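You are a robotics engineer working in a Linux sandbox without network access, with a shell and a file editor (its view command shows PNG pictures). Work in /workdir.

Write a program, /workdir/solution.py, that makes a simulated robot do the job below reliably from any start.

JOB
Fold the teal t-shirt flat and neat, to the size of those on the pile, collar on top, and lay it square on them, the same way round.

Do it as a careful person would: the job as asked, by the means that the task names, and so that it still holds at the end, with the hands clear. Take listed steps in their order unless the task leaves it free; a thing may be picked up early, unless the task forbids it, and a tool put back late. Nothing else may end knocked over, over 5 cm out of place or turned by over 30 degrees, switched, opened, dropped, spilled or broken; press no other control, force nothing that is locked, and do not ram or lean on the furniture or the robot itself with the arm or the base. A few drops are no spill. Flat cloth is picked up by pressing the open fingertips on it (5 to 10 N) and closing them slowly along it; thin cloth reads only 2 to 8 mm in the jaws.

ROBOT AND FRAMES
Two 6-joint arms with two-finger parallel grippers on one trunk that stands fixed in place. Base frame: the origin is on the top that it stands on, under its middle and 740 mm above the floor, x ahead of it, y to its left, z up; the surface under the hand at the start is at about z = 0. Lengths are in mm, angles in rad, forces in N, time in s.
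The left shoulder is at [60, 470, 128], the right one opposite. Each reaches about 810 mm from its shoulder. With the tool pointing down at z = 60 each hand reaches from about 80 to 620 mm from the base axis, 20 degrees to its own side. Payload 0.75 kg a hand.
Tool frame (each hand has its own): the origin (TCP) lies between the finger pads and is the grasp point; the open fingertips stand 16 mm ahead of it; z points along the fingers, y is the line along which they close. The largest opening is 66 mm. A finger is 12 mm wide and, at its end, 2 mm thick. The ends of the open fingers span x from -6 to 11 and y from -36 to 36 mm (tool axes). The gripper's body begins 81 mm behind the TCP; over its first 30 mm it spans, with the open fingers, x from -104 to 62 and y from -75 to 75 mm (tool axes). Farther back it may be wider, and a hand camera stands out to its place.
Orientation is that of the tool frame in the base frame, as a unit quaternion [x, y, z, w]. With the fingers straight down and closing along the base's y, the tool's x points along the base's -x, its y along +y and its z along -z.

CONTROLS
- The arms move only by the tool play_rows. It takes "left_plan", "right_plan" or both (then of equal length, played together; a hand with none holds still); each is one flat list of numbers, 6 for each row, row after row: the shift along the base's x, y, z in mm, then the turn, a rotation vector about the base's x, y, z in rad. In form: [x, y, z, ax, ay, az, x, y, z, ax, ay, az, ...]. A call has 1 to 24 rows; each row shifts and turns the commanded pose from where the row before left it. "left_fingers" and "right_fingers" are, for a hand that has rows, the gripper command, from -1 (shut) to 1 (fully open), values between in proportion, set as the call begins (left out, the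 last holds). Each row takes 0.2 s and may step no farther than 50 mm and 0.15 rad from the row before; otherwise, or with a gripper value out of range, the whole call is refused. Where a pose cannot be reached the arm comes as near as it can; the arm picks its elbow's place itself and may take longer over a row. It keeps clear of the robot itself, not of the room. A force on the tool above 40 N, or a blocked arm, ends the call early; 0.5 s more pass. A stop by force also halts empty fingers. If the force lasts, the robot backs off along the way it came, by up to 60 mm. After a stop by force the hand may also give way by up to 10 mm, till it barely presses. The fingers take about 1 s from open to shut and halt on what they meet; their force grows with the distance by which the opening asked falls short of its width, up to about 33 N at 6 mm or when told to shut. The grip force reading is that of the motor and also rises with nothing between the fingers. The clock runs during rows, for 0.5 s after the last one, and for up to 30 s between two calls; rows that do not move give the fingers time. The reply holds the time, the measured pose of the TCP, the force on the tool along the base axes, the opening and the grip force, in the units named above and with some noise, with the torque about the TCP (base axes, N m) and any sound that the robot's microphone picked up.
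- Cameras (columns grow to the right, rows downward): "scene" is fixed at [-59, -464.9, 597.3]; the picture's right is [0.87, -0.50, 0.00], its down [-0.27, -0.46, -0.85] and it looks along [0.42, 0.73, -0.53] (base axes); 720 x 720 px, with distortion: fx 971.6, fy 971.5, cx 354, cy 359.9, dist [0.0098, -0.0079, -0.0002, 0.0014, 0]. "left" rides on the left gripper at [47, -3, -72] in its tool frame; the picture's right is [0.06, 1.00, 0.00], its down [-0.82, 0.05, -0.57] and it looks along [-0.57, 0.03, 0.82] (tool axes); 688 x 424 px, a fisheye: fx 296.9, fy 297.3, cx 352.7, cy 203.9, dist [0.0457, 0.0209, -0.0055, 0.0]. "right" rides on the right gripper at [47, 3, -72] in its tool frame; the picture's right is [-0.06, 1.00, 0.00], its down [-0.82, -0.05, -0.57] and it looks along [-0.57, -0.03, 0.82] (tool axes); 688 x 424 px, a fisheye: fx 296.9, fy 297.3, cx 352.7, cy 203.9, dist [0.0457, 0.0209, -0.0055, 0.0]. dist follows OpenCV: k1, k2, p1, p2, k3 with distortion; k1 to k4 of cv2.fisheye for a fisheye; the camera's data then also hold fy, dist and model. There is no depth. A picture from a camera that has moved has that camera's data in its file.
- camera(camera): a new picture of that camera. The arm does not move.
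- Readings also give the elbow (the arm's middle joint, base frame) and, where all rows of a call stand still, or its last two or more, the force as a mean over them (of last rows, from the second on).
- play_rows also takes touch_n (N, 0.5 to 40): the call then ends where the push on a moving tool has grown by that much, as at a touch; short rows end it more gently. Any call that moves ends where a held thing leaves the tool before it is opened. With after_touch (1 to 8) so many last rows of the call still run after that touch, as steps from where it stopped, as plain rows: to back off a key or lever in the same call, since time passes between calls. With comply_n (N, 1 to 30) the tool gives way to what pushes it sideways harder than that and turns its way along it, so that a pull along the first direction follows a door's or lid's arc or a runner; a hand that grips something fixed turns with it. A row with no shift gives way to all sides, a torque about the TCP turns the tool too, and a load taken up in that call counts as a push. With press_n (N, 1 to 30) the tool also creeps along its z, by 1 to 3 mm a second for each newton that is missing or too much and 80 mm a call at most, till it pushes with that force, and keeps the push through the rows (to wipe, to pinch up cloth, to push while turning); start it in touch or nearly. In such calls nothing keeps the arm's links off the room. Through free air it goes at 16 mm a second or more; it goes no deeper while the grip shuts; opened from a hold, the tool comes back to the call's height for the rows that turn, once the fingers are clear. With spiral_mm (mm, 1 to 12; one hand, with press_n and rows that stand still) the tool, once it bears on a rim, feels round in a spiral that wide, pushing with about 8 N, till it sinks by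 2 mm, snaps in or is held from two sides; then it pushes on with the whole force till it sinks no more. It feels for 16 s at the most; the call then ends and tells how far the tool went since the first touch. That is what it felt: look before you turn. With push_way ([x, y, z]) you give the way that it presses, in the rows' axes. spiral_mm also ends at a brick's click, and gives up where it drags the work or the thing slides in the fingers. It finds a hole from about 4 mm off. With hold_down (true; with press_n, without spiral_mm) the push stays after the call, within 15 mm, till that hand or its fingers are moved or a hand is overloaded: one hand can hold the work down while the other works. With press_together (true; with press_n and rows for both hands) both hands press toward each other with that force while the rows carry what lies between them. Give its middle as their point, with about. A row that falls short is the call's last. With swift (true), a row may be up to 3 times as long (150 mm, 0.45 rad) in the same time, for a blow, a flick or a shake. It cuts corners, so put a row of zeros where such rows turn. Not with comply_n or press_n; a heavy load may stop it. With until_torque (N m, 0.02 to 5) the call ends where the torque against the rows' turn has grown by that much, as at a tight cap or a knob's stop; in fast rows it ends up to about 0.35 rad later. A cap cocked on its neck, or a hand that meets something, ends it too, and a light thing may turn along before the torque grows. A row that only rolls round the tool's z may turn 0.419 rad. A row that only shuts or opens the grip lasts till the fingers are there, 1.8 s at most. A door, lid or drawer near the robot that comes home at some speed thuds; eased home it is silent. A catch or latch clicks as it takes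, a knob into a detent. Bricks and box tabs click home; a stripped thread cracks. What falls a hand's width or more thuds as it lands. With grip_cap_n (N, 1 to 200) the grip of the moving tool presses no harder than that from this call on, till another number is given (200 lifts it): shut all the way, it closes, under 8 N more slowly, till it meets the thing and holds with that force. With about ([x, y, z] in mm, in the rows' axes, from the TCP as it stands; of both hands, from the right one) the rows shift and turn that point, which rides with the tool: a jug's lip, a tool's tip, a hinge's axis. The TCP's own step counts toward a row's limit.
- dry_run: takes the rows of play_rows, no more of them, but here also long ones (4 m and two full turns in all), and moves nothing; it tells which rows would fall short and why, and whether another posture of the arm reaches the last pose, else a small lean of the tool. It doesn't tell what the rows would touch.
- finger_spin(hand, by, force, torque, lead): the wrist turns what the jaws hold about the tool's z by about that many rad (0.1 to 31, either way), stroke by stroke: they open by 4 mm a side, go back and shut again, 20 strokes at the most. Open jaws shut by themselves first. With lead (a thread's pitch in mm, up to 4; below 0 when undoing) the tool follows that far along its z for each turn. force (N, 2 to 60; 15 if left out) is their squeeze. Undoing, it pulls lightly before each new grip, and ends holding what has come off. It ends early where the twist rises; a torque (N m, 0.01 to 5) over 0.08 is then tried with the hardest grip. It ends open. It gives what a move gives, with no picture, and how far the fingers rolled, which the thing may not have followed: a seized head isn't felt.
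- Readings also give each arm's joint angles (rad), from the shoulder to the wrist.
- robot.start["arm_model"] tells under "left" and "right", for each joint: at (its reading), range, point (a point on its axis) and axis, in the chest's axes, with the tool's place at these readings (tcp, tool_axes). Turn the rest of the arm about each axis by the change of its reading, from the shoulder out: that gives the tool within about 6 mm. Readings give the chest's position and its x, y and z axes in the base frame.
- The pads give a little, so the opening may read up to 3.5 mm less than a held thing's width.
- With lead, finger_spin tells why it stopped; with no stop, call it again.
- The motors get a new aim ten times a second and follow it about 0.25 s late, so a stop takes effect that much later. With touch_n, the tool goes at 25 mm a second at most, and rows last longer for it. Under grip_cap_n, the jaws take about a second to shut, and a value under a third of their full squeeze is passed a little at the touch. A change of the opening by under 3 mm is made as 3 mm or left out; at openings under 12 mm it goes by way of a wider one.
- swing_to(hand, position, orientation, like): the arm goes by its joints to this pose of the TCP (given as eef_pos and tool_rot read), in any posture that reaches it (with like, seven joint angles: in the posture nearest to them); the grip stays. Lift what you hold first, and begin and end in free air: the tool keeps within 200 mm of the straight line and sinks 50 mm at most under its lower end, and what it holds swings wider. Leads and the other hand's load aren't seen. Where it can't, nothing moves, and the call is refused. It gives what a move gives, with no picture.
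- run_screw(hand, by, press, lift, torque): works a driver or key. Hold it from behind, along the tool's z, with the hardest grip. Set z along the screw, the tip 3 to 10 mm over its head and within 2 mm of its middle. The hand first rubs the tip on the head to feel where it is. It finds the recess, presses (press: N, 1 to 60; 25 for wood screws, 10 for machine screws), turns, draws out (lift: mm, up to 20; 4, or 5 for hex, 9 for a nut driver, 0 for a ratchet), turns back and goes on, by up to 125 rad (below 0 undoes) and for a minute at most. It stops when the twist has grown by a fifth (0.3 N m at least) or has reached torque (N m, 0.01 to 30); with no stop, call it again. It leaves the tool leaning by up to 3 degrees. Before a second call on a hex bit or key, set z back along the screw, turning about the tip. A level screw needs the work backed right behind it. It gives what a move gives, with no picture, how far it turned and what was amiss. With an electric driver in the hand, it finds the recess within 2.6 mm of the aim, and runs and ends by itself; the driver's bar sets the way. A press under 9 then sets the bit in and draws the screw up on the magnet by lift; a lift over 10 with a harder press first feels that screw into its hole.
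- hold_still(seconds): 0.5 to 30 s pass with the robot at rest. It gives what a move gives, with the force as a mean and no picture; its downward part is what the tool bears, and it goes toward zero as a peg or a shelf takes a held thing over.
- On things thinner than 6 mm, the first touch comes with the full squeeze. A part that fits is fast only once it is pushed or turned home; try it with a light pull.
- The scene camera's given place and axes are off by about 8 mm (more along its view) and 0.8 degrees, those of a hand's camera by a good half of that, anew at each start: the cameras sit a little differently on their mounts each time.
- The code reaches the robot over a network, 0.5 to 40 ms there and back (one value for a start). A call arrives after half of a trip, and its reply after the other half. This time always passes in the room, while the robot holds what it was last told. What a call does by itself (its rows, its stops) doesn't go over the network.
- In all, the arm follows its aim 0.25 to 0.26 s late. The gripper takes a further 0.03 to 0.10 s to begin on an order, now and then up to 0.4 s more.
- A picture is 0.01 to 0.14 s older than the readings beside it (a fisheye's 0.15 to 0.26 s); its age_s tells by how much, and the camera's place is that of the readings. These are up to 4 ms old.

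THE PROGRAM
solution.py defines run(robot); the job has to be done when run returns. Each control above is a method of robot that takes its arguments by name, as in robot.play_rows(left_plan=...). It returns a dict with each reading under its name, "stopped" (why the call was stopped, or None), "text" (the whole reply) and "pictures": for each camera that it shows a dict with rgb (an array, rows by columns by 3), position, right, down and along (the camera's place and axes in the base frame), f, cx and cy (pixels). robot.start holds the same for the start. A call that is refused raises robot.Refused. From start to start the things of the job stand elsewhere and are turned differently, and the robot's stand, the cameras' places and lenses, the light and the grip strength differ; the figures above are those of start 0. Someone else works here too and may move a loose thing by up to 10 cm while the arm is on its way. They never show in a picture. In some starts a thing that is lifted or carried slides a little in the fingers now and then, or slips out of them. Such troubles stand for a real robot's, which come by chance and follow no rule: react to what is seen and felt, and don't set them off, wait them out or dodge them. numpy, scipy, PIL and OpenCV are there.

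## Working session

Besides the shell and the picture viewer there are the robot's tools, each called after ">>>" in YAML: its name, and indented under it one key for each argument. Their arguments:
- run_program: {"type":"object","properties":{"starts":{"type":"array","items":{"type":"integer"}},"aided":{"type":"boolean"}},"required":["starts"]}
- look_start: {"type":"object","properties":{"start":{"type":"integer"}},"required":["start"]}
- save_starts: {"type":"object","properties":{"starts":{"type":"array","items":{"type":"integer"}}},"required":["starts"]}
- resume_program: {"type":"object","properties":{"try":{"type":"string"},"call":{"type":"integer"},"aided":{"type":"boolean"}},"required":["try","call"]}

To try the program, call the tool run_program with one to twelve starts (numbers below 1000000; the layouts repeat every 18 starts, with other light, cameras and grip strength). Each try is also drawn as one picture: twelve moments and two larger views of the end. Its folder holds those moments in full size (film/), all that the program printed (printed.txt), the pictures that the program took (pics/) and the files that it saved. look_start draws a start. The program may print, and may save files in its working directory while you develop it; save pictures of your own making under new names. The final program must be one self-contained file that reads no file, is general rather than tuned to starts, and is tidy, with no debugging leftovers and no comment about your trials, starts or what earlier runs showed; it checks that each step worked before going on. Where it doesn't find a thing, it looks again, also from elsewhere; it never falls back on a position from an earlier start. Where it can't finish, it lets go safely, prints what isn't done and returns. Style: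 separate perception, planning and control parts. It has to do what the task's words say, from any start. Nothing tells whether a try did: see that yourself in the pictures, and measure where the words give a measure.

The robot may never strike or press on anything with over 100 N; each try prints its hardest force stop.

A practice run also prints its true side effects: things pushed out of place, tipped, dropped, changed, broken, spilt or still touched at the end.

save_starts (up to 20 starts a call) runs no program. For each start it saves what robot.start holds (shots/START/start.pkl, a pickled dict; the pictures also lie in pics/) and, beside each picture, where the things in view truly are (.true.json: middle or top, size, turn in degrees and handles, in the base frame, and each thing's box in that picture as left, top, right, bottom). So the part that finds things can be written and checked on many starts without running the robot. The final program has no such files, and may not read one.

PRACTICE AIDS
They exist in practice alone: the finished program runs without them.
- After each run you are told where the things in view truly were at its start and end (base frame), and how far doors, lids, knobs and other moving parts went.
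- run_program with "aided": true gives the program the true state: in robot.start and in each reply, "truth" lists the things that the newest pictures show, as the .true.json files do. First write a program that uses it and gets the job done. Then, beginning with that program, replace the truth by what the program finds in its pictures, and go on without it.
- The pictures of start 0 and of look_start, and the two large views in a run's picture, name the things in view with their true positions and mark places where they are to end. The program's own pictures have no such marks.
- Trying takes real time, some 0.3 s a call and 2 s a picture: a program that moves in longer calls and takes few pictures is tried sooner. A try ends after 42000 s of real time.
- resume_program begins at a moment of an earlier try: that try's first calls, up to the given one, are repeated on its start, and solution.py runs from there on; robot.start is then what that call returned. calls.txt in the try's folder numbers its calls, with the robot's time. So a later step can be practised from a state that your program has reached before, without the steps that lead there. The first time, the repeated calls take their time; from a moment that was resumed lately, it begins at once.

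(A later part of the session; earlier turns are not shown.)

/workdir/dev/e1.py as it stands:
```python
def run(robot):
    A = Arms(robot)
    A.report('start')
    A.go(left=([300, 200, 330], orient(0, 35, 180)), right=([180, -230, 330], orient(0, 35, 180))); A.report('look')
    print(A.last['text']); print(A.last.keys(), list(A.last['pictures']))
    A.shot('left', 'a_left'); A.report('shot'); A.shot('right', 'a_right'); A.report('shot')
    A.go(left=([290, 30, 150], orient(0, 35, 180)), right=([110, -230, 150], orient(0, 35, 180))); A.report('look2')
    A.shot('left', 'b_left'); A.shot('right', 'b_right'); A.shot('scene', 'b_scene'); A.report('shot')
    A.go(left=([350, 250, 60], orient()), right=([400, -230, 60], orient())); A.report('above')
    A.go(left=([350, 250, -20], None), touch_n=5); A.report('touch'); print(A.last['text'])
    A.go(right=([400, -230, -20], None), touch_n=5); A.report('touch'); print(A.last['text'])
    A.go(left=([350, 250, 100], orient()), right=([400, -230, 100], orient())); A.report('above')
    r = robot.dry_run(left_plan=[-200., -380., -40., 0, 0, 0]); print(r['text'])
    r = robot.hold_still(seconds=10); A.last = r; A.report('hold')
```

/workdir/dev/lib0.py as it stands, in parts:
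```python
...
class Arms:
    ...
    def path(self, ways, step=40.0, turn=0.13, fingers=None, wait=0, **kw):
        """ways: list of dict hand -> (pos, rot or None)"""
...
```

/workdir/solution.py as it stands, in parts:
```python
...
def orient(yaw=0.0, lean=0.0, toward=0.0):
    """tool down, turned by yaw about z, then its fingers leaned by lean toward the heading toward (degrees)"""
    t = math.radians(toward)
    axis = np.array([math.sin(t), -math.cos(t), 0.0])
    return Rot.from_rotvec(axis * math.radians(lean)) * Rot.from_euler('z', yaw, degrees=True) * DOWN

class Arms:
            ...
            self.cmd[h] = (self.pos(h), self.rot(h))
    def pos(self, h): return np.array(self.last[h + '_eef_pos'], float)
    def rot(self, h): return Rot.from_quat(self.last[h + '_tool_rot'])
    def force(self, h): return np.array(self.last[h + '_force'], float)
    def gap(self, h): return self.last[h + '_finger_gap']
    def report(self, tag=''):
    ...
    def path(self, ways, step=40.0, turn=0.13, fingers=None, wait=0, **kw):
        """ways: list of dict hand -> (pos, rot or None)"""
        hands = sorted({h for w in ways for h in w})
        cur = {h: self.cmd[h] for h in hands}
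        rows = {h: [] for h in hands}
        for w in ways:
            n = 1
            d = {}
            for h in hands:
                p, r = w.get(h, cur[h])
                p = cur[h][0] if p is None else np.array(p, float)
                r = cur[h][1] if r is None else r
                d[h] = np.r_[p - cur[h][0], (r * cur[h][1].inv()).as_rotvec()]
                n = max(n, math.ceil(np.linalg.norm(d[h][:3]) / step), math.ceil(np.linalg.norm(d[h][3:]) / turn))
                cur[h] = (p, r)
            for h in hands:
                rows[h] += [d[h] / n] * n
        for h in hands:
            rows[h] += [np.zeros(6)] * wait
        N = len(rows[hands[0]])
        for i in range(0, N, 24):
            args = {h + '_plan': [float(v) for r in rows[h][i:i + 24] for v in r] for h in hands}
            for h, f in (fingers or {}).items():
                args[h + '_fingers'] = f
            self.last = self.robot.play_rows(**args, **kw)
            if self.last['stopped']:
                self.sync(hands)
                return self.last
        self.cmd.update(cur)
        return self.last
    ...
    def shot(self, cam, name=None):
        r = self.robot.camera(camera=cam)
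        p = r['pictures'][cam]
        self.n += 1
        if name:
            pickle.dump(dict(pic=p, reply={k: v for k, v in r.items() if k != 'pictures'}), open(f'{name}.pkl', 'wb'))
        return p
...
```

View /workdir/runs/003_start0/film.png

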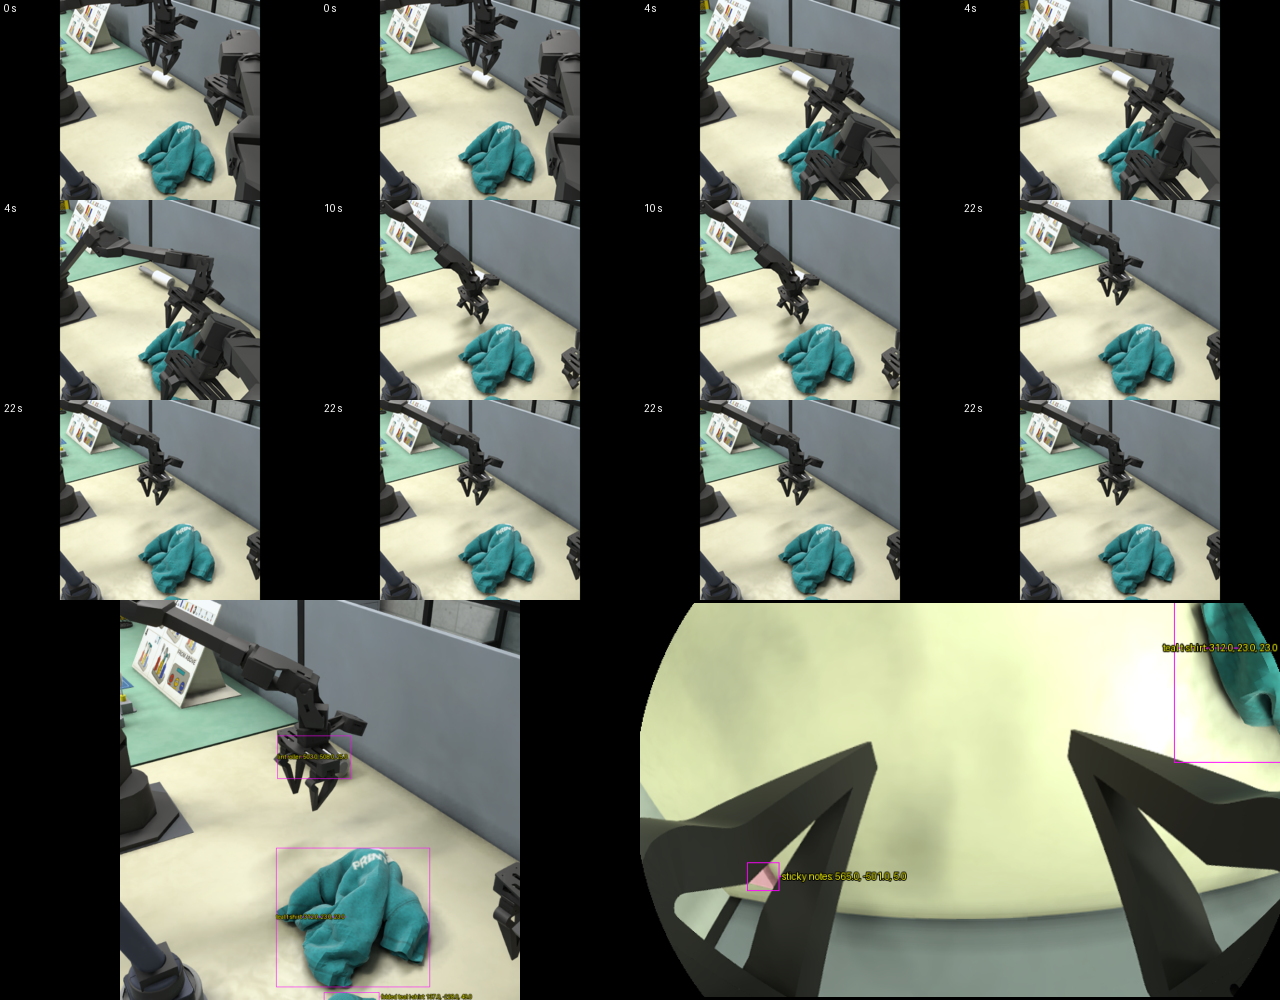

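```bash
cd /workdir; cat > dev/mont.py <<'EOF'
import sys, cv2, numpy as np, os
def montage(files, out, cols=2, w=None):
    ims=[]
    for f in files:
        im=cv2.imread(f) if isinstance(f,str) else f
        if w: im=cv2.resize(im,(w,int(im.shape[0]*w/im.shape[1])),interpolation=cv2.INTER_AREA if w<im.shape[1] else cv2.INTER_CUBIC)
        if isinstance(f,str): cv2.putText(im,os.path.basename(f)[:-4],(4,14),0,0.5,(0,0,255),1)
        ims.append(im)
    H=max(i.shape[0] for i in ims); W=max(i.shape[1] for i in ims)
    rows=(len(ims)+cols-1)//cols
    M=np.zeros((rows*H,cols*W,3),np.uint8)
    for k,i in enumerate(ims): M[(k//cols)*H:(k//cols)*H+i.shape[0],(k%cols)*W:(k%cols)*W+i.shape[1]]=i
    cv2.imwrite(out,M,[cv2.IMWRITE_JPEG_QUALITY,90])
if __name__=='__main__':
    montage(sys.argv[3:],'/workdir/tmp/m.jpg',int(sys.argv[1]),int(sys.argv[2]) or None)
EOF
python3 dev/mont.py 2 0 runs/003_start0/pics/00[2356]_*.png
```

```text
(no output)
```

View /workdir/tmp/m.jpg

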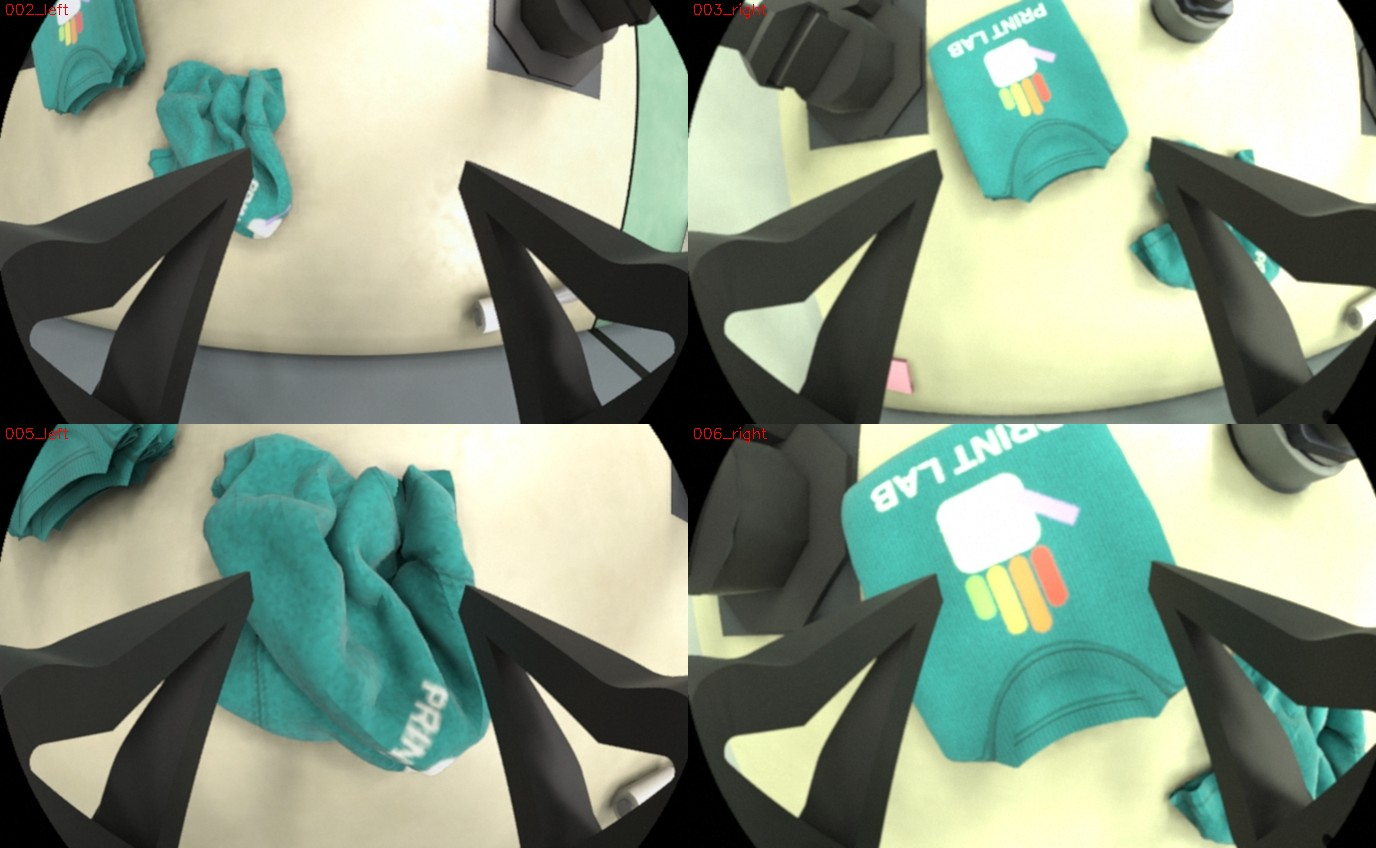

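```bash
cd /workdir/dev; cat > lib0.py <<'EOF'
import math, time, pickle
import numpy as np, cv2
from scipy.spatial.transform import Rotation as Rot, Slerp

HANDS = ('left', 'right')
DOWN = Rot.from_quat([0, 1, 0, 0])
SH = {'left': np.array([60., 470, 128]), 'right': np.array([60., -470, 128])}
L1, L2, L3 = 305.9, 300.0, 199.8

def orient(yaw=0.0, lean=0.0, toward=0.0):
    """tool down, turned by yaw about z, then its fingers leaned by lean toward the heading toward (degrees)"""
    t = math.radians(toward)
    axis = np.array([math.sin(t), -math.cos(t), 0.0])
    return Rot.from_rotvec(axis * math.radians(lean)) * Rot.from_euler('z', yaw, degrees=True) * DOWN

def ik(h, p, R):
    """heading, upper arm angle, elbow, forearm roll, wrist pitch, wrist roll, stretch"""
    M = R.as_matrix()
    w = np.array(p, float) - L3 * M[:, 2] - SH[h]
    d = np.linalg.norm(w)
    head = math.atan2(w[1], w[0])
    r = math.hypot(w[0], w[1])
    dd = min(d, L1 + L2 - 1e-3)
    a1 = math.atan2(r, w[2]) - math.acos(np.clip((L1**2 + dd**2 - L2**2) / (2 * L1 * dd), -1, 1))
    a2 = math.atan2(r - L1 * math.sin(a1), w[2] - L1 * math.cos(a1))
    F = Rot.from_euler('ZY', [head, a2])
    q4, q5, q6 = (F.inv() * R).as_euler('ZYZ')
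    return np.array([head, a1, a2 - a1, q4, q5, q6, d])

def outward(h, p):
    return math.degrees(math.atan2(p[1] - SH[h][1], p[0] - SH[h][0]))

def auto(h, p, yaw=0.0, lean=0, dmax=585):
    """least outward lean that reaches p"""
    for l in np.arange(lean, 100, 1.0):
        R = orient(yaw, l, outward(h, p))
        q = ik(h, p, R)
        if q[6] < dmax and q[4] < 2.1:
            return np.array(p, float), R
    print('unreachable', h, p)
    return np.array(p, float), orient(yaw, 60, outward(h, p))

def project(pic, P):
    d = np.asarray(P, float) - pic['position']
    x, y, z = d @ pic['right'], d @ pic['down'], d @ pic['along']
    k = pic['dist']
    if pic['model'] == 'fisheye':
        r = np.hypot(x, y) + 1e-9
        t = np.arctan2(r, z); t2 = t * t
        s = t * (1 + t2 * (k[0] + t2 * (k[1] + t2 * (k[2] + t2 * k[3])))) / r
        s = np.where(t < 1.4, s, 1e3)
        u, v = x * s, y * s
    else:
        z = np.maximum(z, 1e-3)
        x, y = x / z, y / z
        r2 = np.minimum(x * x + y * y, 2)
        s = 1 + r2 * (k[0] + r2 * (k[1] + r2 * k[4]))
        u = x * s + 2 * k[2] * x * y + k[3] * (r2 + 2 * x * x)
        v = y * s + k[2] * (r2 + 2 * y * y) + 2 * k[3] * x * y
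    return np.stack([pic['f'] * u + pic['cx'], pic['fy'] * v + pic['cy']], -1)

def topview(pic, z=0, x0=-60, x1=660, y0=-400, y1=500, s=1.0):
    X, Y = np.meshgrid(np.arange(x1, x0, -s), np.arange(y1, y0, -s), indexing='ij')
    uv = project(pic, np.stack([X, Y, np.full_like(X, z)], -1)).astype(np.float32)
    return cv2.remap(pic['rgb'], uv[..., 0], uv[..., 1], cv2.INTER_LINEAR)

class Arms:
    def __init__(self, robot):
        self.robot = robot
        self.last = robot.start
        self.cmd = {}
        self.sync()
        self.verbose = True
    def sync(self, hands=HANDS):
        for h in hands:
            self.cmd[h] = (self.pos(h), self.rot(h))
    def pos(self, h): return np.array(self.last[h + '_eef_pos'], float)
    def rot(self, h): return Rot.from_quat(self.last[h + '_tool_rot'])
    def force(self, h): return np.array(self.last[h + '_force'], float)
    def gap(self, h): return self.last[h + '_finger_gap']
    def shirt(self):
        for t in self.last.get('truth', {}).get('things', []) if isinstance(self.last.get('truth'), dict) else self.last.get('truth', []):
            if t['name'] == 'teal t-shirt':
                return t
    def report(self, tag=''):
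        s = f"{tag} t={self.last['t']} stop={(self.last['stopped'] or '')[:70]}"
        for h in HANDS:
            e = (self.rot(h) * self.cmd[h][1].inv()).as_rotvec(degrees=True)
            s += f" | {h[0]} p={np.round(self.pos(h)).astype(int)} e={np.round(self.pos(h)-self.cmd[h][0]).astype(int)} F={np.round(self.force(h)).astype(int)} g={self.gap(h)}"
        for k, v in self.last.items():
            if 'reach' in k: s += f'\n   !! {k[:5]} {v}'
        print(s)
    def truth(self, tag=''):
        t = self.shirt()
        if t: print(tag, {k: np.round(v).astype(int).tolist() if k != 'lies_open' else v for k, v in t.items() if k in ('own_corners', 'neck', 'lies_open', 'top_z')})
    def path(self, ways, step=40.0, turn=0.13, fingers=None, wait=0, rel=True, **kw):
        """ways: list of dict hand -> (pos, rot or None)"""
        hands = sorted({h for w in ways for h in w})
        if rel: self.sync(hands)
        cur = {h: self.cmd[h] for h in hands}
        rows = {h: [] for h in hands}
        for w in ways:
            n = 1
            d = {}
            for h in hands:
                p, r = w.get(h, cur[h])
                p = cur[h][0] if p is None else np.array(p, float)
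                r = cur[h][1] if r is None else r
                d[h] = np.r_[p - cur[h][0], (r * cur[h][1].inv()).as_rotvec()]
                n = max(n, math.ceil(np.linalg.norm(d[h][:3]) / w.get('step', step)), math.ceil(np.linalg.norm(d[h][3:]) / turn)) if False else max(n, math.ceil(np.linalg.norm(d[h][:3]) / step), math.ceil(np.linalg.norm(d[h][3:]) / turn))
                cur[h] = (p, r)
            for h in hands:
                rows[h] += [d[h] / n] * n
        for h in hands:
            rows[h] += [np.zeros(6)] * wait
        N = len(rows[hands[0]])
        self.cmd.update(cur)
        for i in range(0, N, 24):
            args = {h + '_plan': [float(v) for r in rows[h][i:i + 24] for v in r] for h in hands}
            for h, f in (fingers or {}).items():
                args[h + '_fingers'] = f
            self.last = self.robot.play_rows(**args, **kw)
            if self.last['stopped']:
                break
        return self.last
    def go(self, left=None, right=None, tag=None, **kw):
        r = self.path([{h: v for h, v in (('left', left), ('right', right)) if v is not None}], **kw)
        if tag: self.report(tag)
        return r
    def grip(self, rows=1, tag=None, **kw):
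        f = {h: kw.pop(h) for h in HANDS if h in kw}
        r = self.path([{h: (None, None) for h in f}], fingers=f, wait=rows - 1, **kw)
        if tag: self.report(tag)
        return r
    def shot(self, cam, name=None):
        r = self.robot.camera(camera=cam)
        p = r['pictures'][cam]
        self.last = r
        if name:
            pickle.dump(dict(pic=p, reply={k: v for k, v in r.items() if k != 'pictures'}), open(f'{name}.pkl', 'wb'))
        return p
EOF
python3 - <<'EOF'
import pickle, numpy as np
exec(open('/workdir/dev/lib0.py').read())
for n in ['a_left','a_right','b_left']:
    d=pickle.load(open(f'/workdir/runs/003_start0/{n}.pkl','rb')); r=d['reply']
    for h in HANDS:
        print(h, np.round(ik(h,r[h+'_eef_pos'],Rot.from_quat(r[h+'_tool_rot'])),3), r[h+'_joint angles'])
print(type(r['truth']), r['truth'][:1])
ims=[]
for n in ['a_left','a_right','b_left','b_scene']:
    d=pickle.load(open(f'/workdir/runs/003_start0/{n}.pkl','rb'))
    T=topview(d['pic'],z=1 if 'right' not in n else 55,x1=560,y1=300)[...,::-1].copy()
    for t in d['reply']['truth']:
        for c in t.get('own_corners',t.get('corners',[])):
            if t['centre'][2]>45 or 'own_corners' in t: cv2.circle(T,(int(300-c[1]),int(560-c[0])),4,(0,0,255),1)
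    ims.append(T)
import sys; sys.path.insert(0,'/workdir/dev')
from mont import montage
montage(ims,'/workdir/tmp/m.jpg',2)
EOF
```

```text
Traceback (most recent call last):
  File "<stdin>", line 6, in <module>
KeyError: 'left_eef_pos'
```

View /workdir/tmp/m.jpg

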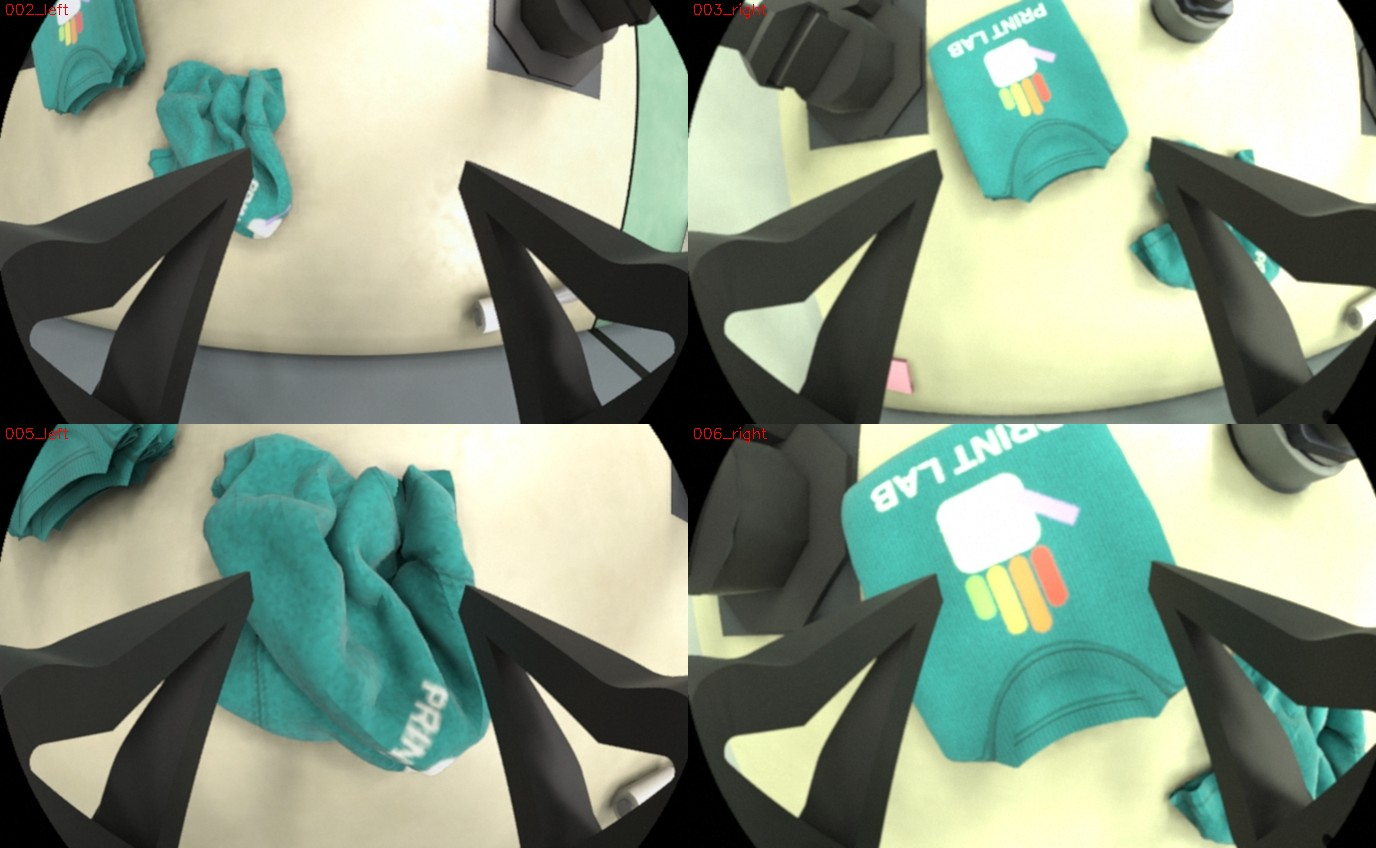

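```bash
cd /workdir/dev; python3 - <<'EOF'
s=open('lib0.py').read()
s=s.replace("""        self.last = r
        if name:
            pickle.dump(dict(pic=p, reply={k: v for k, v in r.items() if k != 'pictures'}), open(f'{name}.pkl', 'wb'))""","""        self.last = dict(self.last, truth=r.get('truth', []))
        if name:
            pickle.dump(dict(pic=p, reply={k: v for k, v in self.last.items() if k != 'pictures'}), open(f'{name}.pkl', 'wb'))""")
open('lib0.py','w').write(s)
EOF
python3 - <<'EOF'
import pickle, numpy as np
exec(open('/workdir/dev/lib0.py').read())
r=pickle.load(open('/workdir/shots/0/start.pkl','rb'))
for h in HANDS:
    print(h, np.round(ik(h,r[h+'_eef_pos'],Rot.from_quat(r[h+'_tool_rot'])),3), r[h+'_joint angles'])
print(np.round(ik('left',[305.5, 185.2, 309.0],Rot.from_quat([-0.002, 0.979, 0.0, -0.202])),3), [0.721, 0.309, 0.0, 0.934, 0.325, 2.187, 0.873])
print(np.round(ik('right',[211.9, -210.2, 310.4],Rot.from_quat([0.001, 0.97, -0.001, -0.241])),3), [0.815, 0.014, 0.0, 1.356, 0.401, 2.086, 0.96])
ims=[]
for n in ['a_left','a_right','b_left','b_scene']:
    d=pickle.load(open(f'/workdir/runs/003_start0/{n}.pkl','rb'))
    if n=='a_left': print(d['reply'].keys(), d['reply']['text'], type(d['reply']['truth']))
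    T=topview(d['pic'],z=1 if 'right' not in n else 55,x1=560,y1=300)[...,::-1].copy()
    for t in d['reply']['truth']:
        for c in t.get('own_corners',t.get('corners',[])):
            if t['centre'][2]>45 or 'own_corners' in t: cv2.circle(T,(int(300-c[1]),int(560-c[0])),4,(0,0,255),1)
    ims.append(T)
import sys; sys.path.insert(0,'/workdir/dev')
from mont import montage
montage(ims,'/workdir/tmp/m.jpg',2)
EOF
```

```text
left [-8.87000e-01  3.82000e-01  1.01900e+00  3.00000e-03  1.75600e+00
 -8.83000e-01  5.29002e+02] [0.887, 0.187, 0.0, 1.215, 0.0, 1.758, 0.881]
right [ 8.97000e-01  4.12000e-01  1.09500e+00 -2.00000e-03  1.64600e+00
  8.91000e-01  5.17293e+02] [0.897, 0.216, 0.0, 1.29, 0.0, 1.648, 0.89]
[-7.20000e-01  5.04000e-01  7.39000e-01 -3.26000e-01  2.18600e+00
 -8.75000e-01  5.64996e+02] [0.721, 0.309, 0.0, 0.934, 0.325, 2.187, 0.873]
[8.14000e-01 2.09000e-01 1.16100e+00 4.00000e-01 2.08500e+00 9.60000e-01
 5.06686e+02] [0.815, 0.014, 0.0, 1.356, 0.401, 2.086, 0.96]
dict_keys(['stopped', 'text', 'taken', 'truth']) taken <class 'list'>
```

View /workdir/tmp/m.jpg

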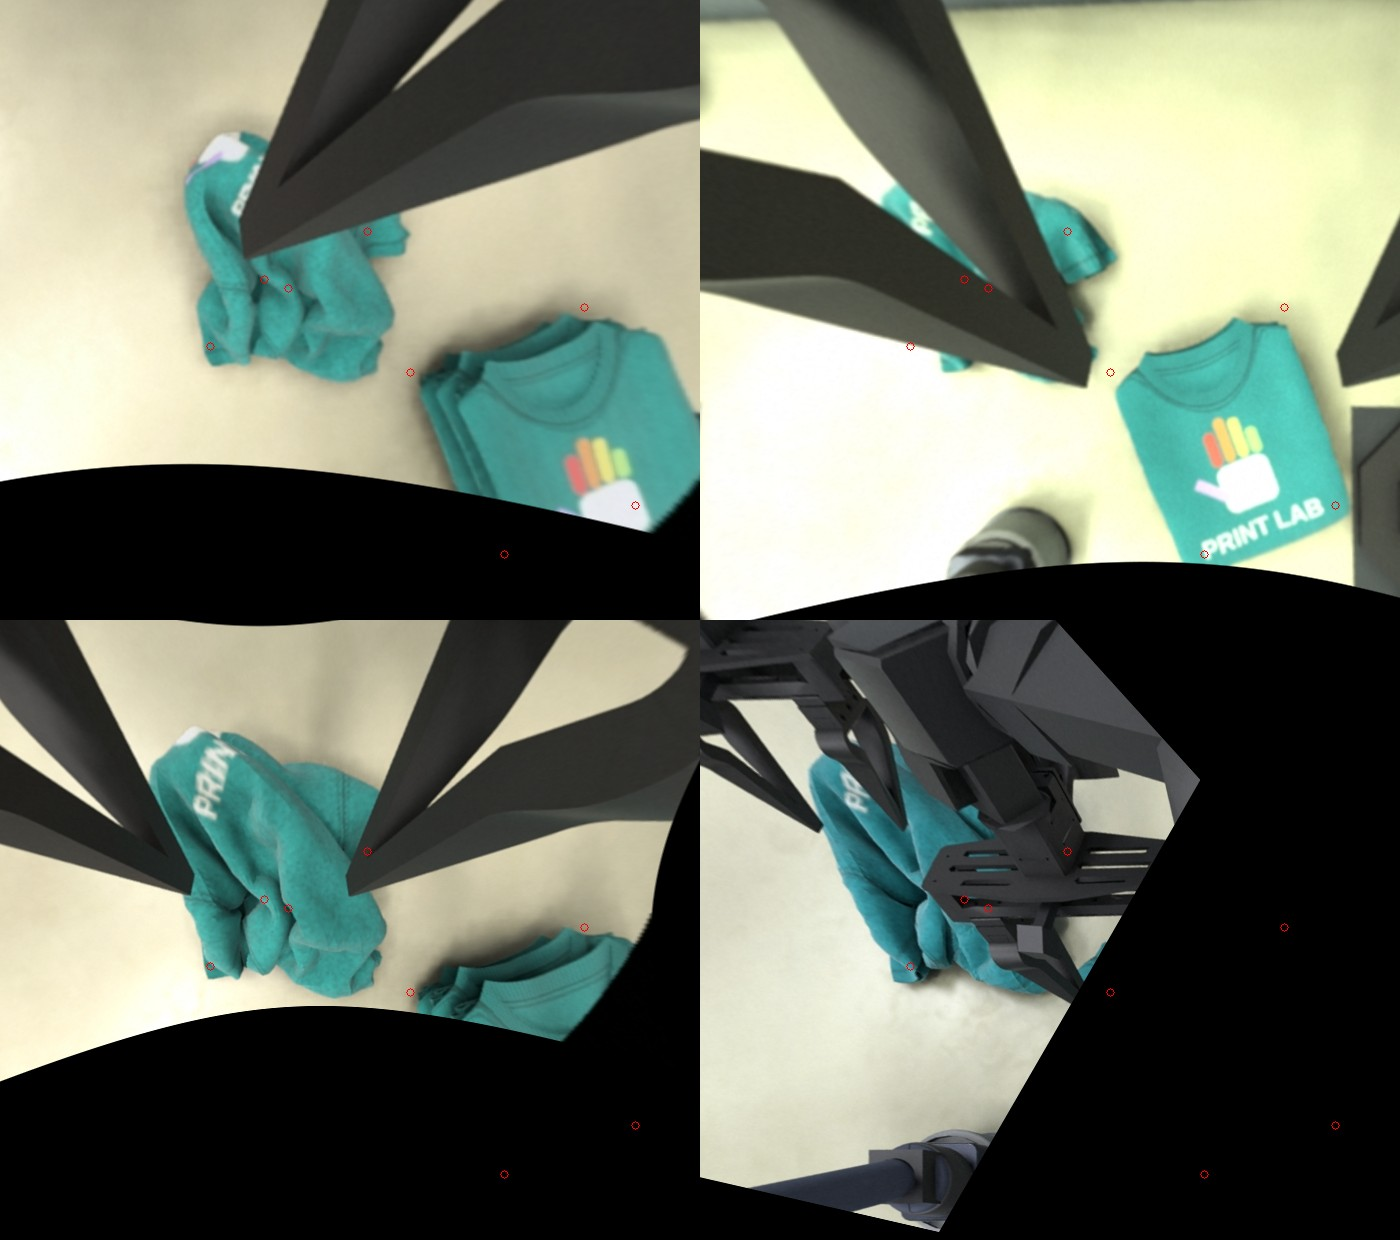

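```bash
cd /workdir/dev; cat > e2.py <<'EOF'
def pinch(A, targets, yaw, z0, open_=0.3, press=7):
    A.go(**{h: auto(h, [*p[:2], z0 + 90], yaw[h]) for h, p in targets.items()}, fingers={h: open_ for h in targets}, tag='over')
    A.go(**{h: auto(h, [*p[:2], z0 + 40], yaw[h]) for h, p in targets.items()}, tag='near')
    for h, p in targets.items():
        A.shot(h)
        A.go(**{h: ([*p[:2], z0 + 0], None)}, touch_n=4, tag='touch')
        A.grip(rows=3, **{h: open_}, press_n=press, tag='press')
        A.shot(h)
        A.grip(rows=8, **{h: -1}, press_n=press, tag='shut')
        A.shot(h)

def run(robot):
    A = Arms(robot)
    t = A.shirt(); A.truth('start')
    c = np.array(t['own_corners'])
    z0 = c[0, 2] - 1
    pinch(A, {'left': c[3], 'right': c[2]}, {'left': 0, 'right': 0}, z0)
    A.shot('scene'); A.truth()
    A.go(left=auto('left', [c[3, 0], c[3, 1], 150]), right=auto('right', [c[2, 0], c[2, 1], 150]), step=25, tag='up')
    A.shot('scene'); A.truth()
    for w, z in ((130, 300), (160, 400), (180, 420), (200, 420)):
        A.go(left=auto('left', [300, 50 + w, z]), right=auto('right', [300, 50 - w, z]), step=25, tag='up')
        A.shot('scene'); A.truth()
EOF
cat lib0.py e2.py > ../solution.py
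```

```text
(no output)
```

>>> run_program:
  starts: [5]
  aided: true

```text
start 5: the program ran to its end; ended at 26 s after 25 calls; force stops 0; side effects: lab tee is still touched; picture: runs/004_start5/film.png
truly, at the start (base frame, mm): teal t-shirt middle [225.0, 177.0, 17.0], its own corners (two of the hem, then the upper outer ends) [[192.0, 184.0, -6.0], [188.0, 159.0, -6.0], [261.0, 93.0, -7.0], [116.0, 224.0, -7.0]], the middle of its top edge [226.0, 224.0, -7.0], 25% lying open; sticky notes middle [551.0, -374.0, -3.0], turned -94.0 degrees; lint roller middle [471.0, 633.0, 18.0], turned -77.0 degrees; folded teal t-shirt middle [213.0, -156.0, 41.0]; folded teal t-shirt middle [218.0, -153.0, 21.0]; folded teal t-shirt middle [210.0, -153.0, 2.0]
truly, at the end (base frame, mm): teal t-shirt middle [309.0, 29.0, 288.0], its own corners (two of the hem, then the upper outer ends) [[309.0, 156.0, 82.0], [309.0, -124.0, 116.0], [297.0, -150.0, 397.0], [304.0, 249.0, 409.0]], the middle of its top edge [332.0, 38.0, 280.0], 17% lying open; folded teal t-shirt middle [213.0, -156.0, 41.0]; folded teal t-shirt middle [218.0, -153.0, 21.0]; folded teal t-shirt middle [210.0, -153.0, 2.0]
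r p=[262  89  79] e=[ 1 -4 -4] F=[ -4 -11  -1] g=43.0
near t=4.5 stop= | l p=[115 225  33] e=[-1  1  0] F=[ 0 -1  2] g=43.0 | r p=[262  92  34] e=[ 1 -2  0] F=[ -4 -10   0] g=43.0
touch t=6.5 stop=stopped in row 2 (left hand): the force on the tool changed by as much | l p=[116 223   8] e=[ 0 -1 15] F=[0 0 3] g=43.3 | r p=[262  92  33] e=[ 1 -1  0] F=[-1 -1 -1] g=43.0
press t=7.7 stop= | l p=[116 221   8] e=[ 0 -2  0] F=[ 0  1 13] g=42.6 | r p=[262  92  33] e=[ 1 -1  0] F=[-1  0 -1] g=43.0
shut t=10.5 stop= | l p=[116 220   8] e=[ 0 -1  0] F=[ 1  0 10] g=2.5 | r p=[262  92  33] e=[ 1 -1  0] F=[ 0 -1  0] g=43.0
touch t=12.7 stop=stopped in row 1 (right hand): the force on the tool changed by as muc | l p=[116 220   8] e=[ 0 -1  0] F=[0 1 3] g=2.3 | r p=[262  93  16] e=[ 2  0 23] F=[ -4 -11  -1] g=43.0
press t=13.8 stop= | l p=[116 220   8] e=[ 0 -1  0] F=[0 0 4] g=2.3 | r p=[263  94  14] e=[ 0  1 -2] F=[ -4 -12   4] g=43.0
shut t=17.4 stop= | l p=[116 220   8] e=[ 0 -1  0] F=[0 1 5] g=2.3 | r p=[264  99  14] e=[ 2  5 -1] F=[ 0  2 10] g=4.4
 {'top_z': 57, 'own_corners': [[192, 184, -6], [188, 159, -6], [260, 92, -8], [116, 220, -7]], 'lies_open': 0.25, 'neck': [226, 224, -7]}
up t=19.3 stop= | l p=[115 225 145] e=[-1  1 -5] F=[ 0 -1 -4] g=2.3 | r p=[261  90 117] e=[  0  -3 -33] F=[ 0  2 -4] g=4.4
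 {'top_z': 144, 'own_corners': [[171, 185, -6], [184, 154, -6], [257, 85, 95], [111, 225, 130]], 'lies_open': 0.25, 'neck': [211, 203, -6]}
up t=22.1 stop= | l p=[299 177 301] e=[-1 -3  1] F=[-4  4 -4] g=2.3 | r p=[301 -76 317] e=[ 1  4 17] F=[-3 -5 -5] g=4.4
 {'top_z': 322, 'own_corners': [[252, 139, -6], [308, -67, 15], [294, -82, 296], [300, 176, 286]], 'lies_open': 0.27, 'neck': [298, 27, 108]}
up t=23.8 stop= | l p=[302 208 402] e=[ 2 -2  2] F=[-5  4 -7] g=2.3 | r p=[ 303 -106  400] e=[3 4 0] F=[4 5 4] g=4.4
 {'top_z': 401, 'own_corners': [[297, 161, 49], [312, -118, 95], [299, -106, 376], [304, 207, 388]], 'lies_open': 0.19, 'neck': [324, 36, 221]}
up t=24.8 stop= | l p=[304 226 415] e=[ 4 -4 -5] F=[ 2 -3  2] g=2.3 | r p=[ 300 -130  423] e=[0 0 3] F=[4 8 9] g=4.4
 {'top_z': 422, 'own_corners': [[314, 148, 69], [306, -133, 117], [296, -130, 399], [307, 225, 401]], 'lies_open': 0.17, 'neck': [327, 30, 254]}
up t=25.8 stop= | l p=[301 250 424] e=[1 0 4] F=[ 4 -4  6] g=2.3 | r p=[ 301 -150  420] e=[1 0 0] F=[4 8 8] g=4.4
 {'top_z': 423, 'own_corners': [[309, 156, 82], [308, -124, 116], [297, -150, 397], [304, 249, 409]], 'lies_open': 0.17, 'neck': [333, 38, 280]}
```

```bash
cd /workdir; ls runs/004_start5/pics/*.png | xargs -n1 basename | tr '\n' ' '; python3 dev/mont.py 3 520 $(ls runs/004_start5/pics/*_scene.png | tail -6); python3 -c "
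import sys,glob; sys.path.insert(0,'dev')
from mont import montage
montage([f for f in sorted(glob.glob('runs/004_start5/pics/*.png')) if 'scene' not in f and '/000' not in f],'tmp/m2.jpg',3,520)"
```

```text
000_left.png 000_right.png 000_scene.png 003_left.png 007_left.png 009_left.png 010_right.png 014_right.png 016_right.png 017_scene.png 019_scene.png 021_scene.png 023_scene.png 025_scene.png 027_scene.png 
```

View /workdir/tmp/m.jpg

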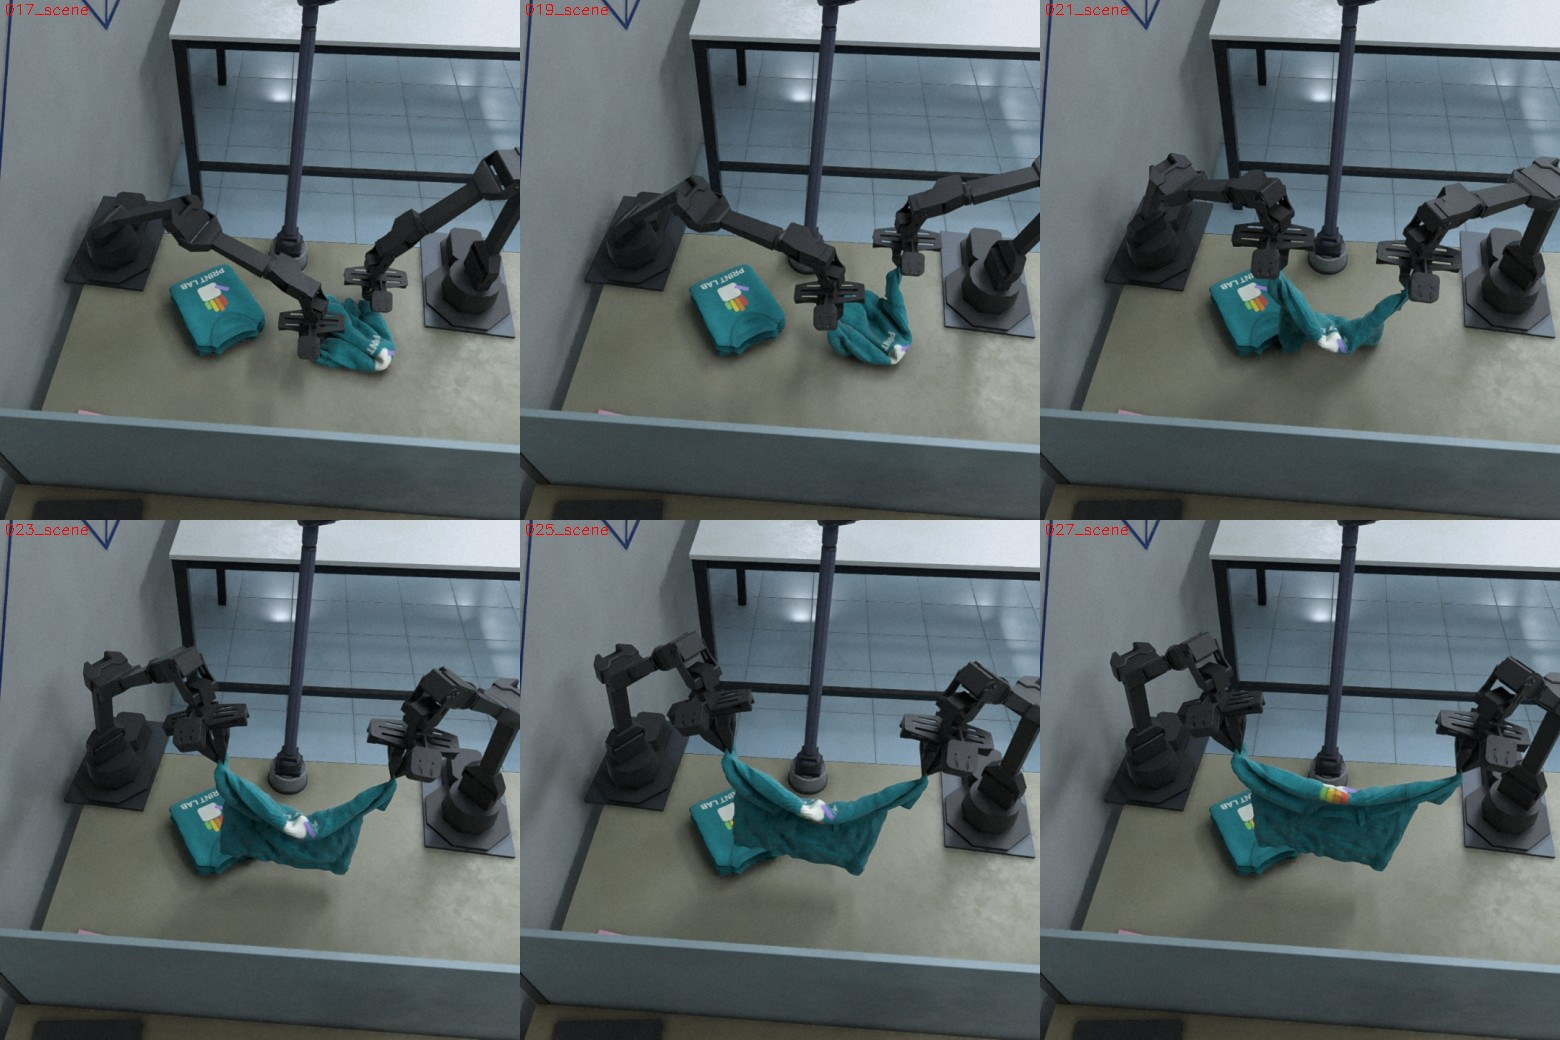

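View /workdir/tmp/m2.jpg

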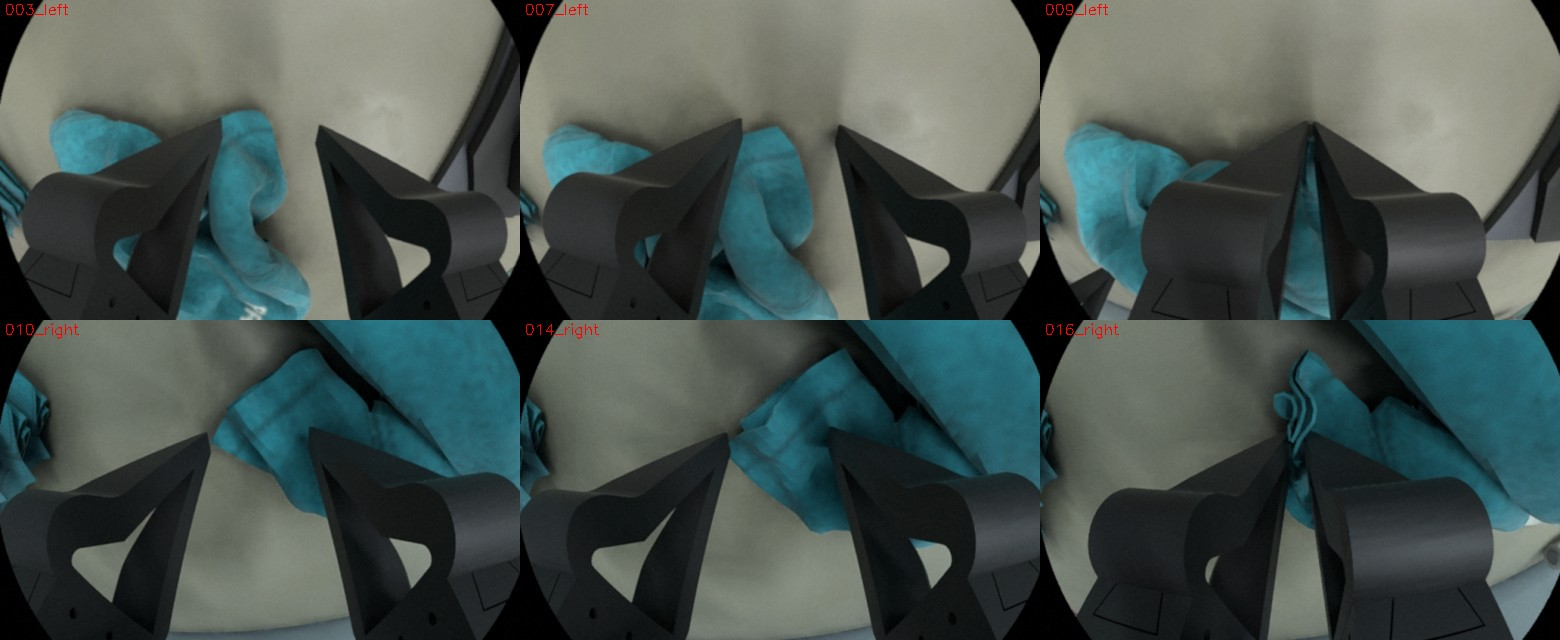

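```bash
cd /workdir/dev; tail -3 ../runs/004_start5/calls.txt; sed -i "s/s = f\"{tag} t={self.last\['t'\]} stop=/s = f\"{tag} t={self.last['t']} w={time.time()-T0:.0f} stop=/; s/^HANDS = /T0 = time.time()\nHANDS = /; s/\[:70\]/[:40]/" lib0.py; cat > e3.py <<'EOF'
def run(robot):
    A = Arms(robot)
    A.report('start'); print(time.strftime('%X'))
    for w, z in ((220, 420), (235, 420)):
        A.go(left=auto('left', [400, 120 + w, z]), right=auto('right', [400, 120 - w, z]), step=25, tag='up')
        A.shot('scene'); A.truth()
    w = 230
    def both(x, z): return dict(left=auto('left', [x, 130 + w, z]), right=auto('right', [x, 130 - w, z]))
    A.path([both(500, 370), both(490, 300)], step=25); A.report('far')
    A.shot('scene'); A.truth()
    A.path([both(440, 220), both(370, 150), both(290, 90), both(230, 80)], step=25); A.report('laid')
    A.shot('scene'); A.truth()
    A.grip(left=0.3, right=0.3, rows=3, tag='open')
    A.go(left=auto('left', [230, 360, 200]), right=auto('right', [230, -100, 200]), fingers=dict(left=1, right=1))
    A.go(left=([300, 130, 330], orient(0, 15, 180)), right=auto('right', [250, -330, 300]), tag='look')
    A.shot('scene', 'scene'); A.truth()
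    A.shot('left', 'left')
    print(time.strftime('%X'))
EOF
cat lib0.py e3.py > ../solution.py
```

```text
23 24.8 s camera
24 25.8 s play_rows
25 25.8 s camera
```

>>> resume_program:
  try: "004_start5"
  call: 24
  aided: true

```text
start 5: the program ran to its end; ended at 40 s after 13 calls; force stops 0; side effects: none; picture: runs/005_start5/film.png
truly, at the start (base frame, mm): teal t-shirt middle [225.0, 177.0, 17.0], its own corners (two of the hem, then the upper outer ends) [[192.0, 184.0, -6.0], [188.0, 159.0, -6.0], [261.0, 93.0, -7.0], [116.0, 224.0, -7.0]], the middle of its top edge [226.0, 224.0, -7.0], 25% lying open; sticky notes middle [551.0, -374.0, -3.0], turned -94.0 degrees; lint roller middle [471.0, 633.0, 18.0], turned -77.0 degrees; folded teal t-shirt middle [213.0, -156.0, 41.0]; folded teal t-shirt middle [218.0, -153.0, 21.0]; folded teal t-shirt middle [210.0, -153.0, 2.0]
truly, at the end (base frame, mm): teal t-shirt middle [295.0, 96.0, 7.0], its own corners (two of the hem, then the upper outer ends) [[475.0, 246.0, -4.0], [472.0, -46.0, -5.0], [235.0, -98.0, 57.0], [234.0, 340.0, -7.0]], the middle of its top edge [303.0, 108.0, -2.0], 65% lying open; folded teal t-shirt middle [210.0, -155.0, 41.0]; folded teal t-shirt middle [218.0, -153.0, 21.0]; folded teal t-shirt middle [209.0, -152.0, 1.0]; sticky notes middle [551.0, -374.0, -3.0], turned -94.0 degrees
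start t=25.8 w=180 stop= | l p=[300 250 424] e=[0 0 0] F=[ 4 -5  7] g=2.3 | r p=[ 301 -150  420] e=[0 0 0] F=[5 8 8] g=4.4
03:48:52
up t=27.5 w=195 stop= | l p=[395 343 422] e=[-5  3  2] F=[-6  1 -7] g=2.3 | r p=[ 394 -105  421] e=[-6 -5  1] F=[-6 -5 -7] g=4.4
 {'top_z': 421, 'own_corners': [[417, 225, 100], [416, -51, 125], [395, -100, 397], [401, 342, 408]], 'lies_open': 0.16, 'neck': [437, 109, 312]}
up t=28.4 w=203 stop= | l p=[400 353 421] e=[ 0 -2  1] F=[-4  0 -5] g=2.5 | r p=[ 400 -111  420] e=[0 4 0] F=[-7 -4 -9] g=4.4
 {'top_z': 420, 'own_corners': [[408, 229, 110], [407, -47, 128], [401, -107, 396], [407, 352, 406]], 'lies_open': 0.18, 'neck': [440, 110, 322]}
far t=30.6 w=221 stop= | l p=[491 360 301] e=[1 0 1] F=[ 0 -2  1] g=2.5 | r p=[ 490 -101  302] e=[ 0 -1  2] F=[-2  0 -1] g=4.4
 {'top_z': 300, 'own_corners': [[497, 238, -6], [483, -39, 9], [489, -100, 277], [495, 361, 285]], 'lies_open': 0.19, 'neck': [517, 118, 199]}
laid t=34.2 w=262 stop= | l p=[231 363  81] e=[1 3 1] F=[ 4 -4  1] g=2.5 | r p=[ 231 -102   77] e=[ 1 -2 -3] F=[ 4  9 -1] g=4.2
 {'top_z': 82, 'own_corners': [[479, 243, -3], [471, -41, 2], [224, -111, 56], [232, 359, 65]], 'lies_open': 0.59, 'neck': [300, 114, 2]}
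open t=36.0 w=288 stop= | l p=[230 363  80] e=[-1  0 -1] F=[ 4 -2  1] g=42.4 | r p=[ 230 -104   76] e=[ 0 -2 -1] F=[ 2  6 -2] g=43.3
look t=39.4 w=300 stop= | l p=[299 137 325] e=[-1  7 -5] F=[-6  6 -6] g=65.5 | r p=[ 249 -328  309] e=[-1  2  9] F=[ 1  2 -1] g=65.9
   !! left  row 7 (row 7: joint 5 at its end (1 is at the shoulder); short by 11.0 mm and 0.017 rad)
 {'top_z': 76, 'own_corners': [[475, 246, -4], [472, -46, -5], [235, -98, 57], [234, 340, -7]], 'lies_open': 0.65, 'neck': [303, 108, -2]}
03:50:54
```

```bash
ls /workdir/runs
```

```text
002_start1
003_start0
004_start5
005_start5
```

```bash
cd /workdir; python3 dev/mont.py 3 520 $(ls runs/005_start5/pics/*.png | grep -v /000_ | tail -6)
```

```text
(no output)
```

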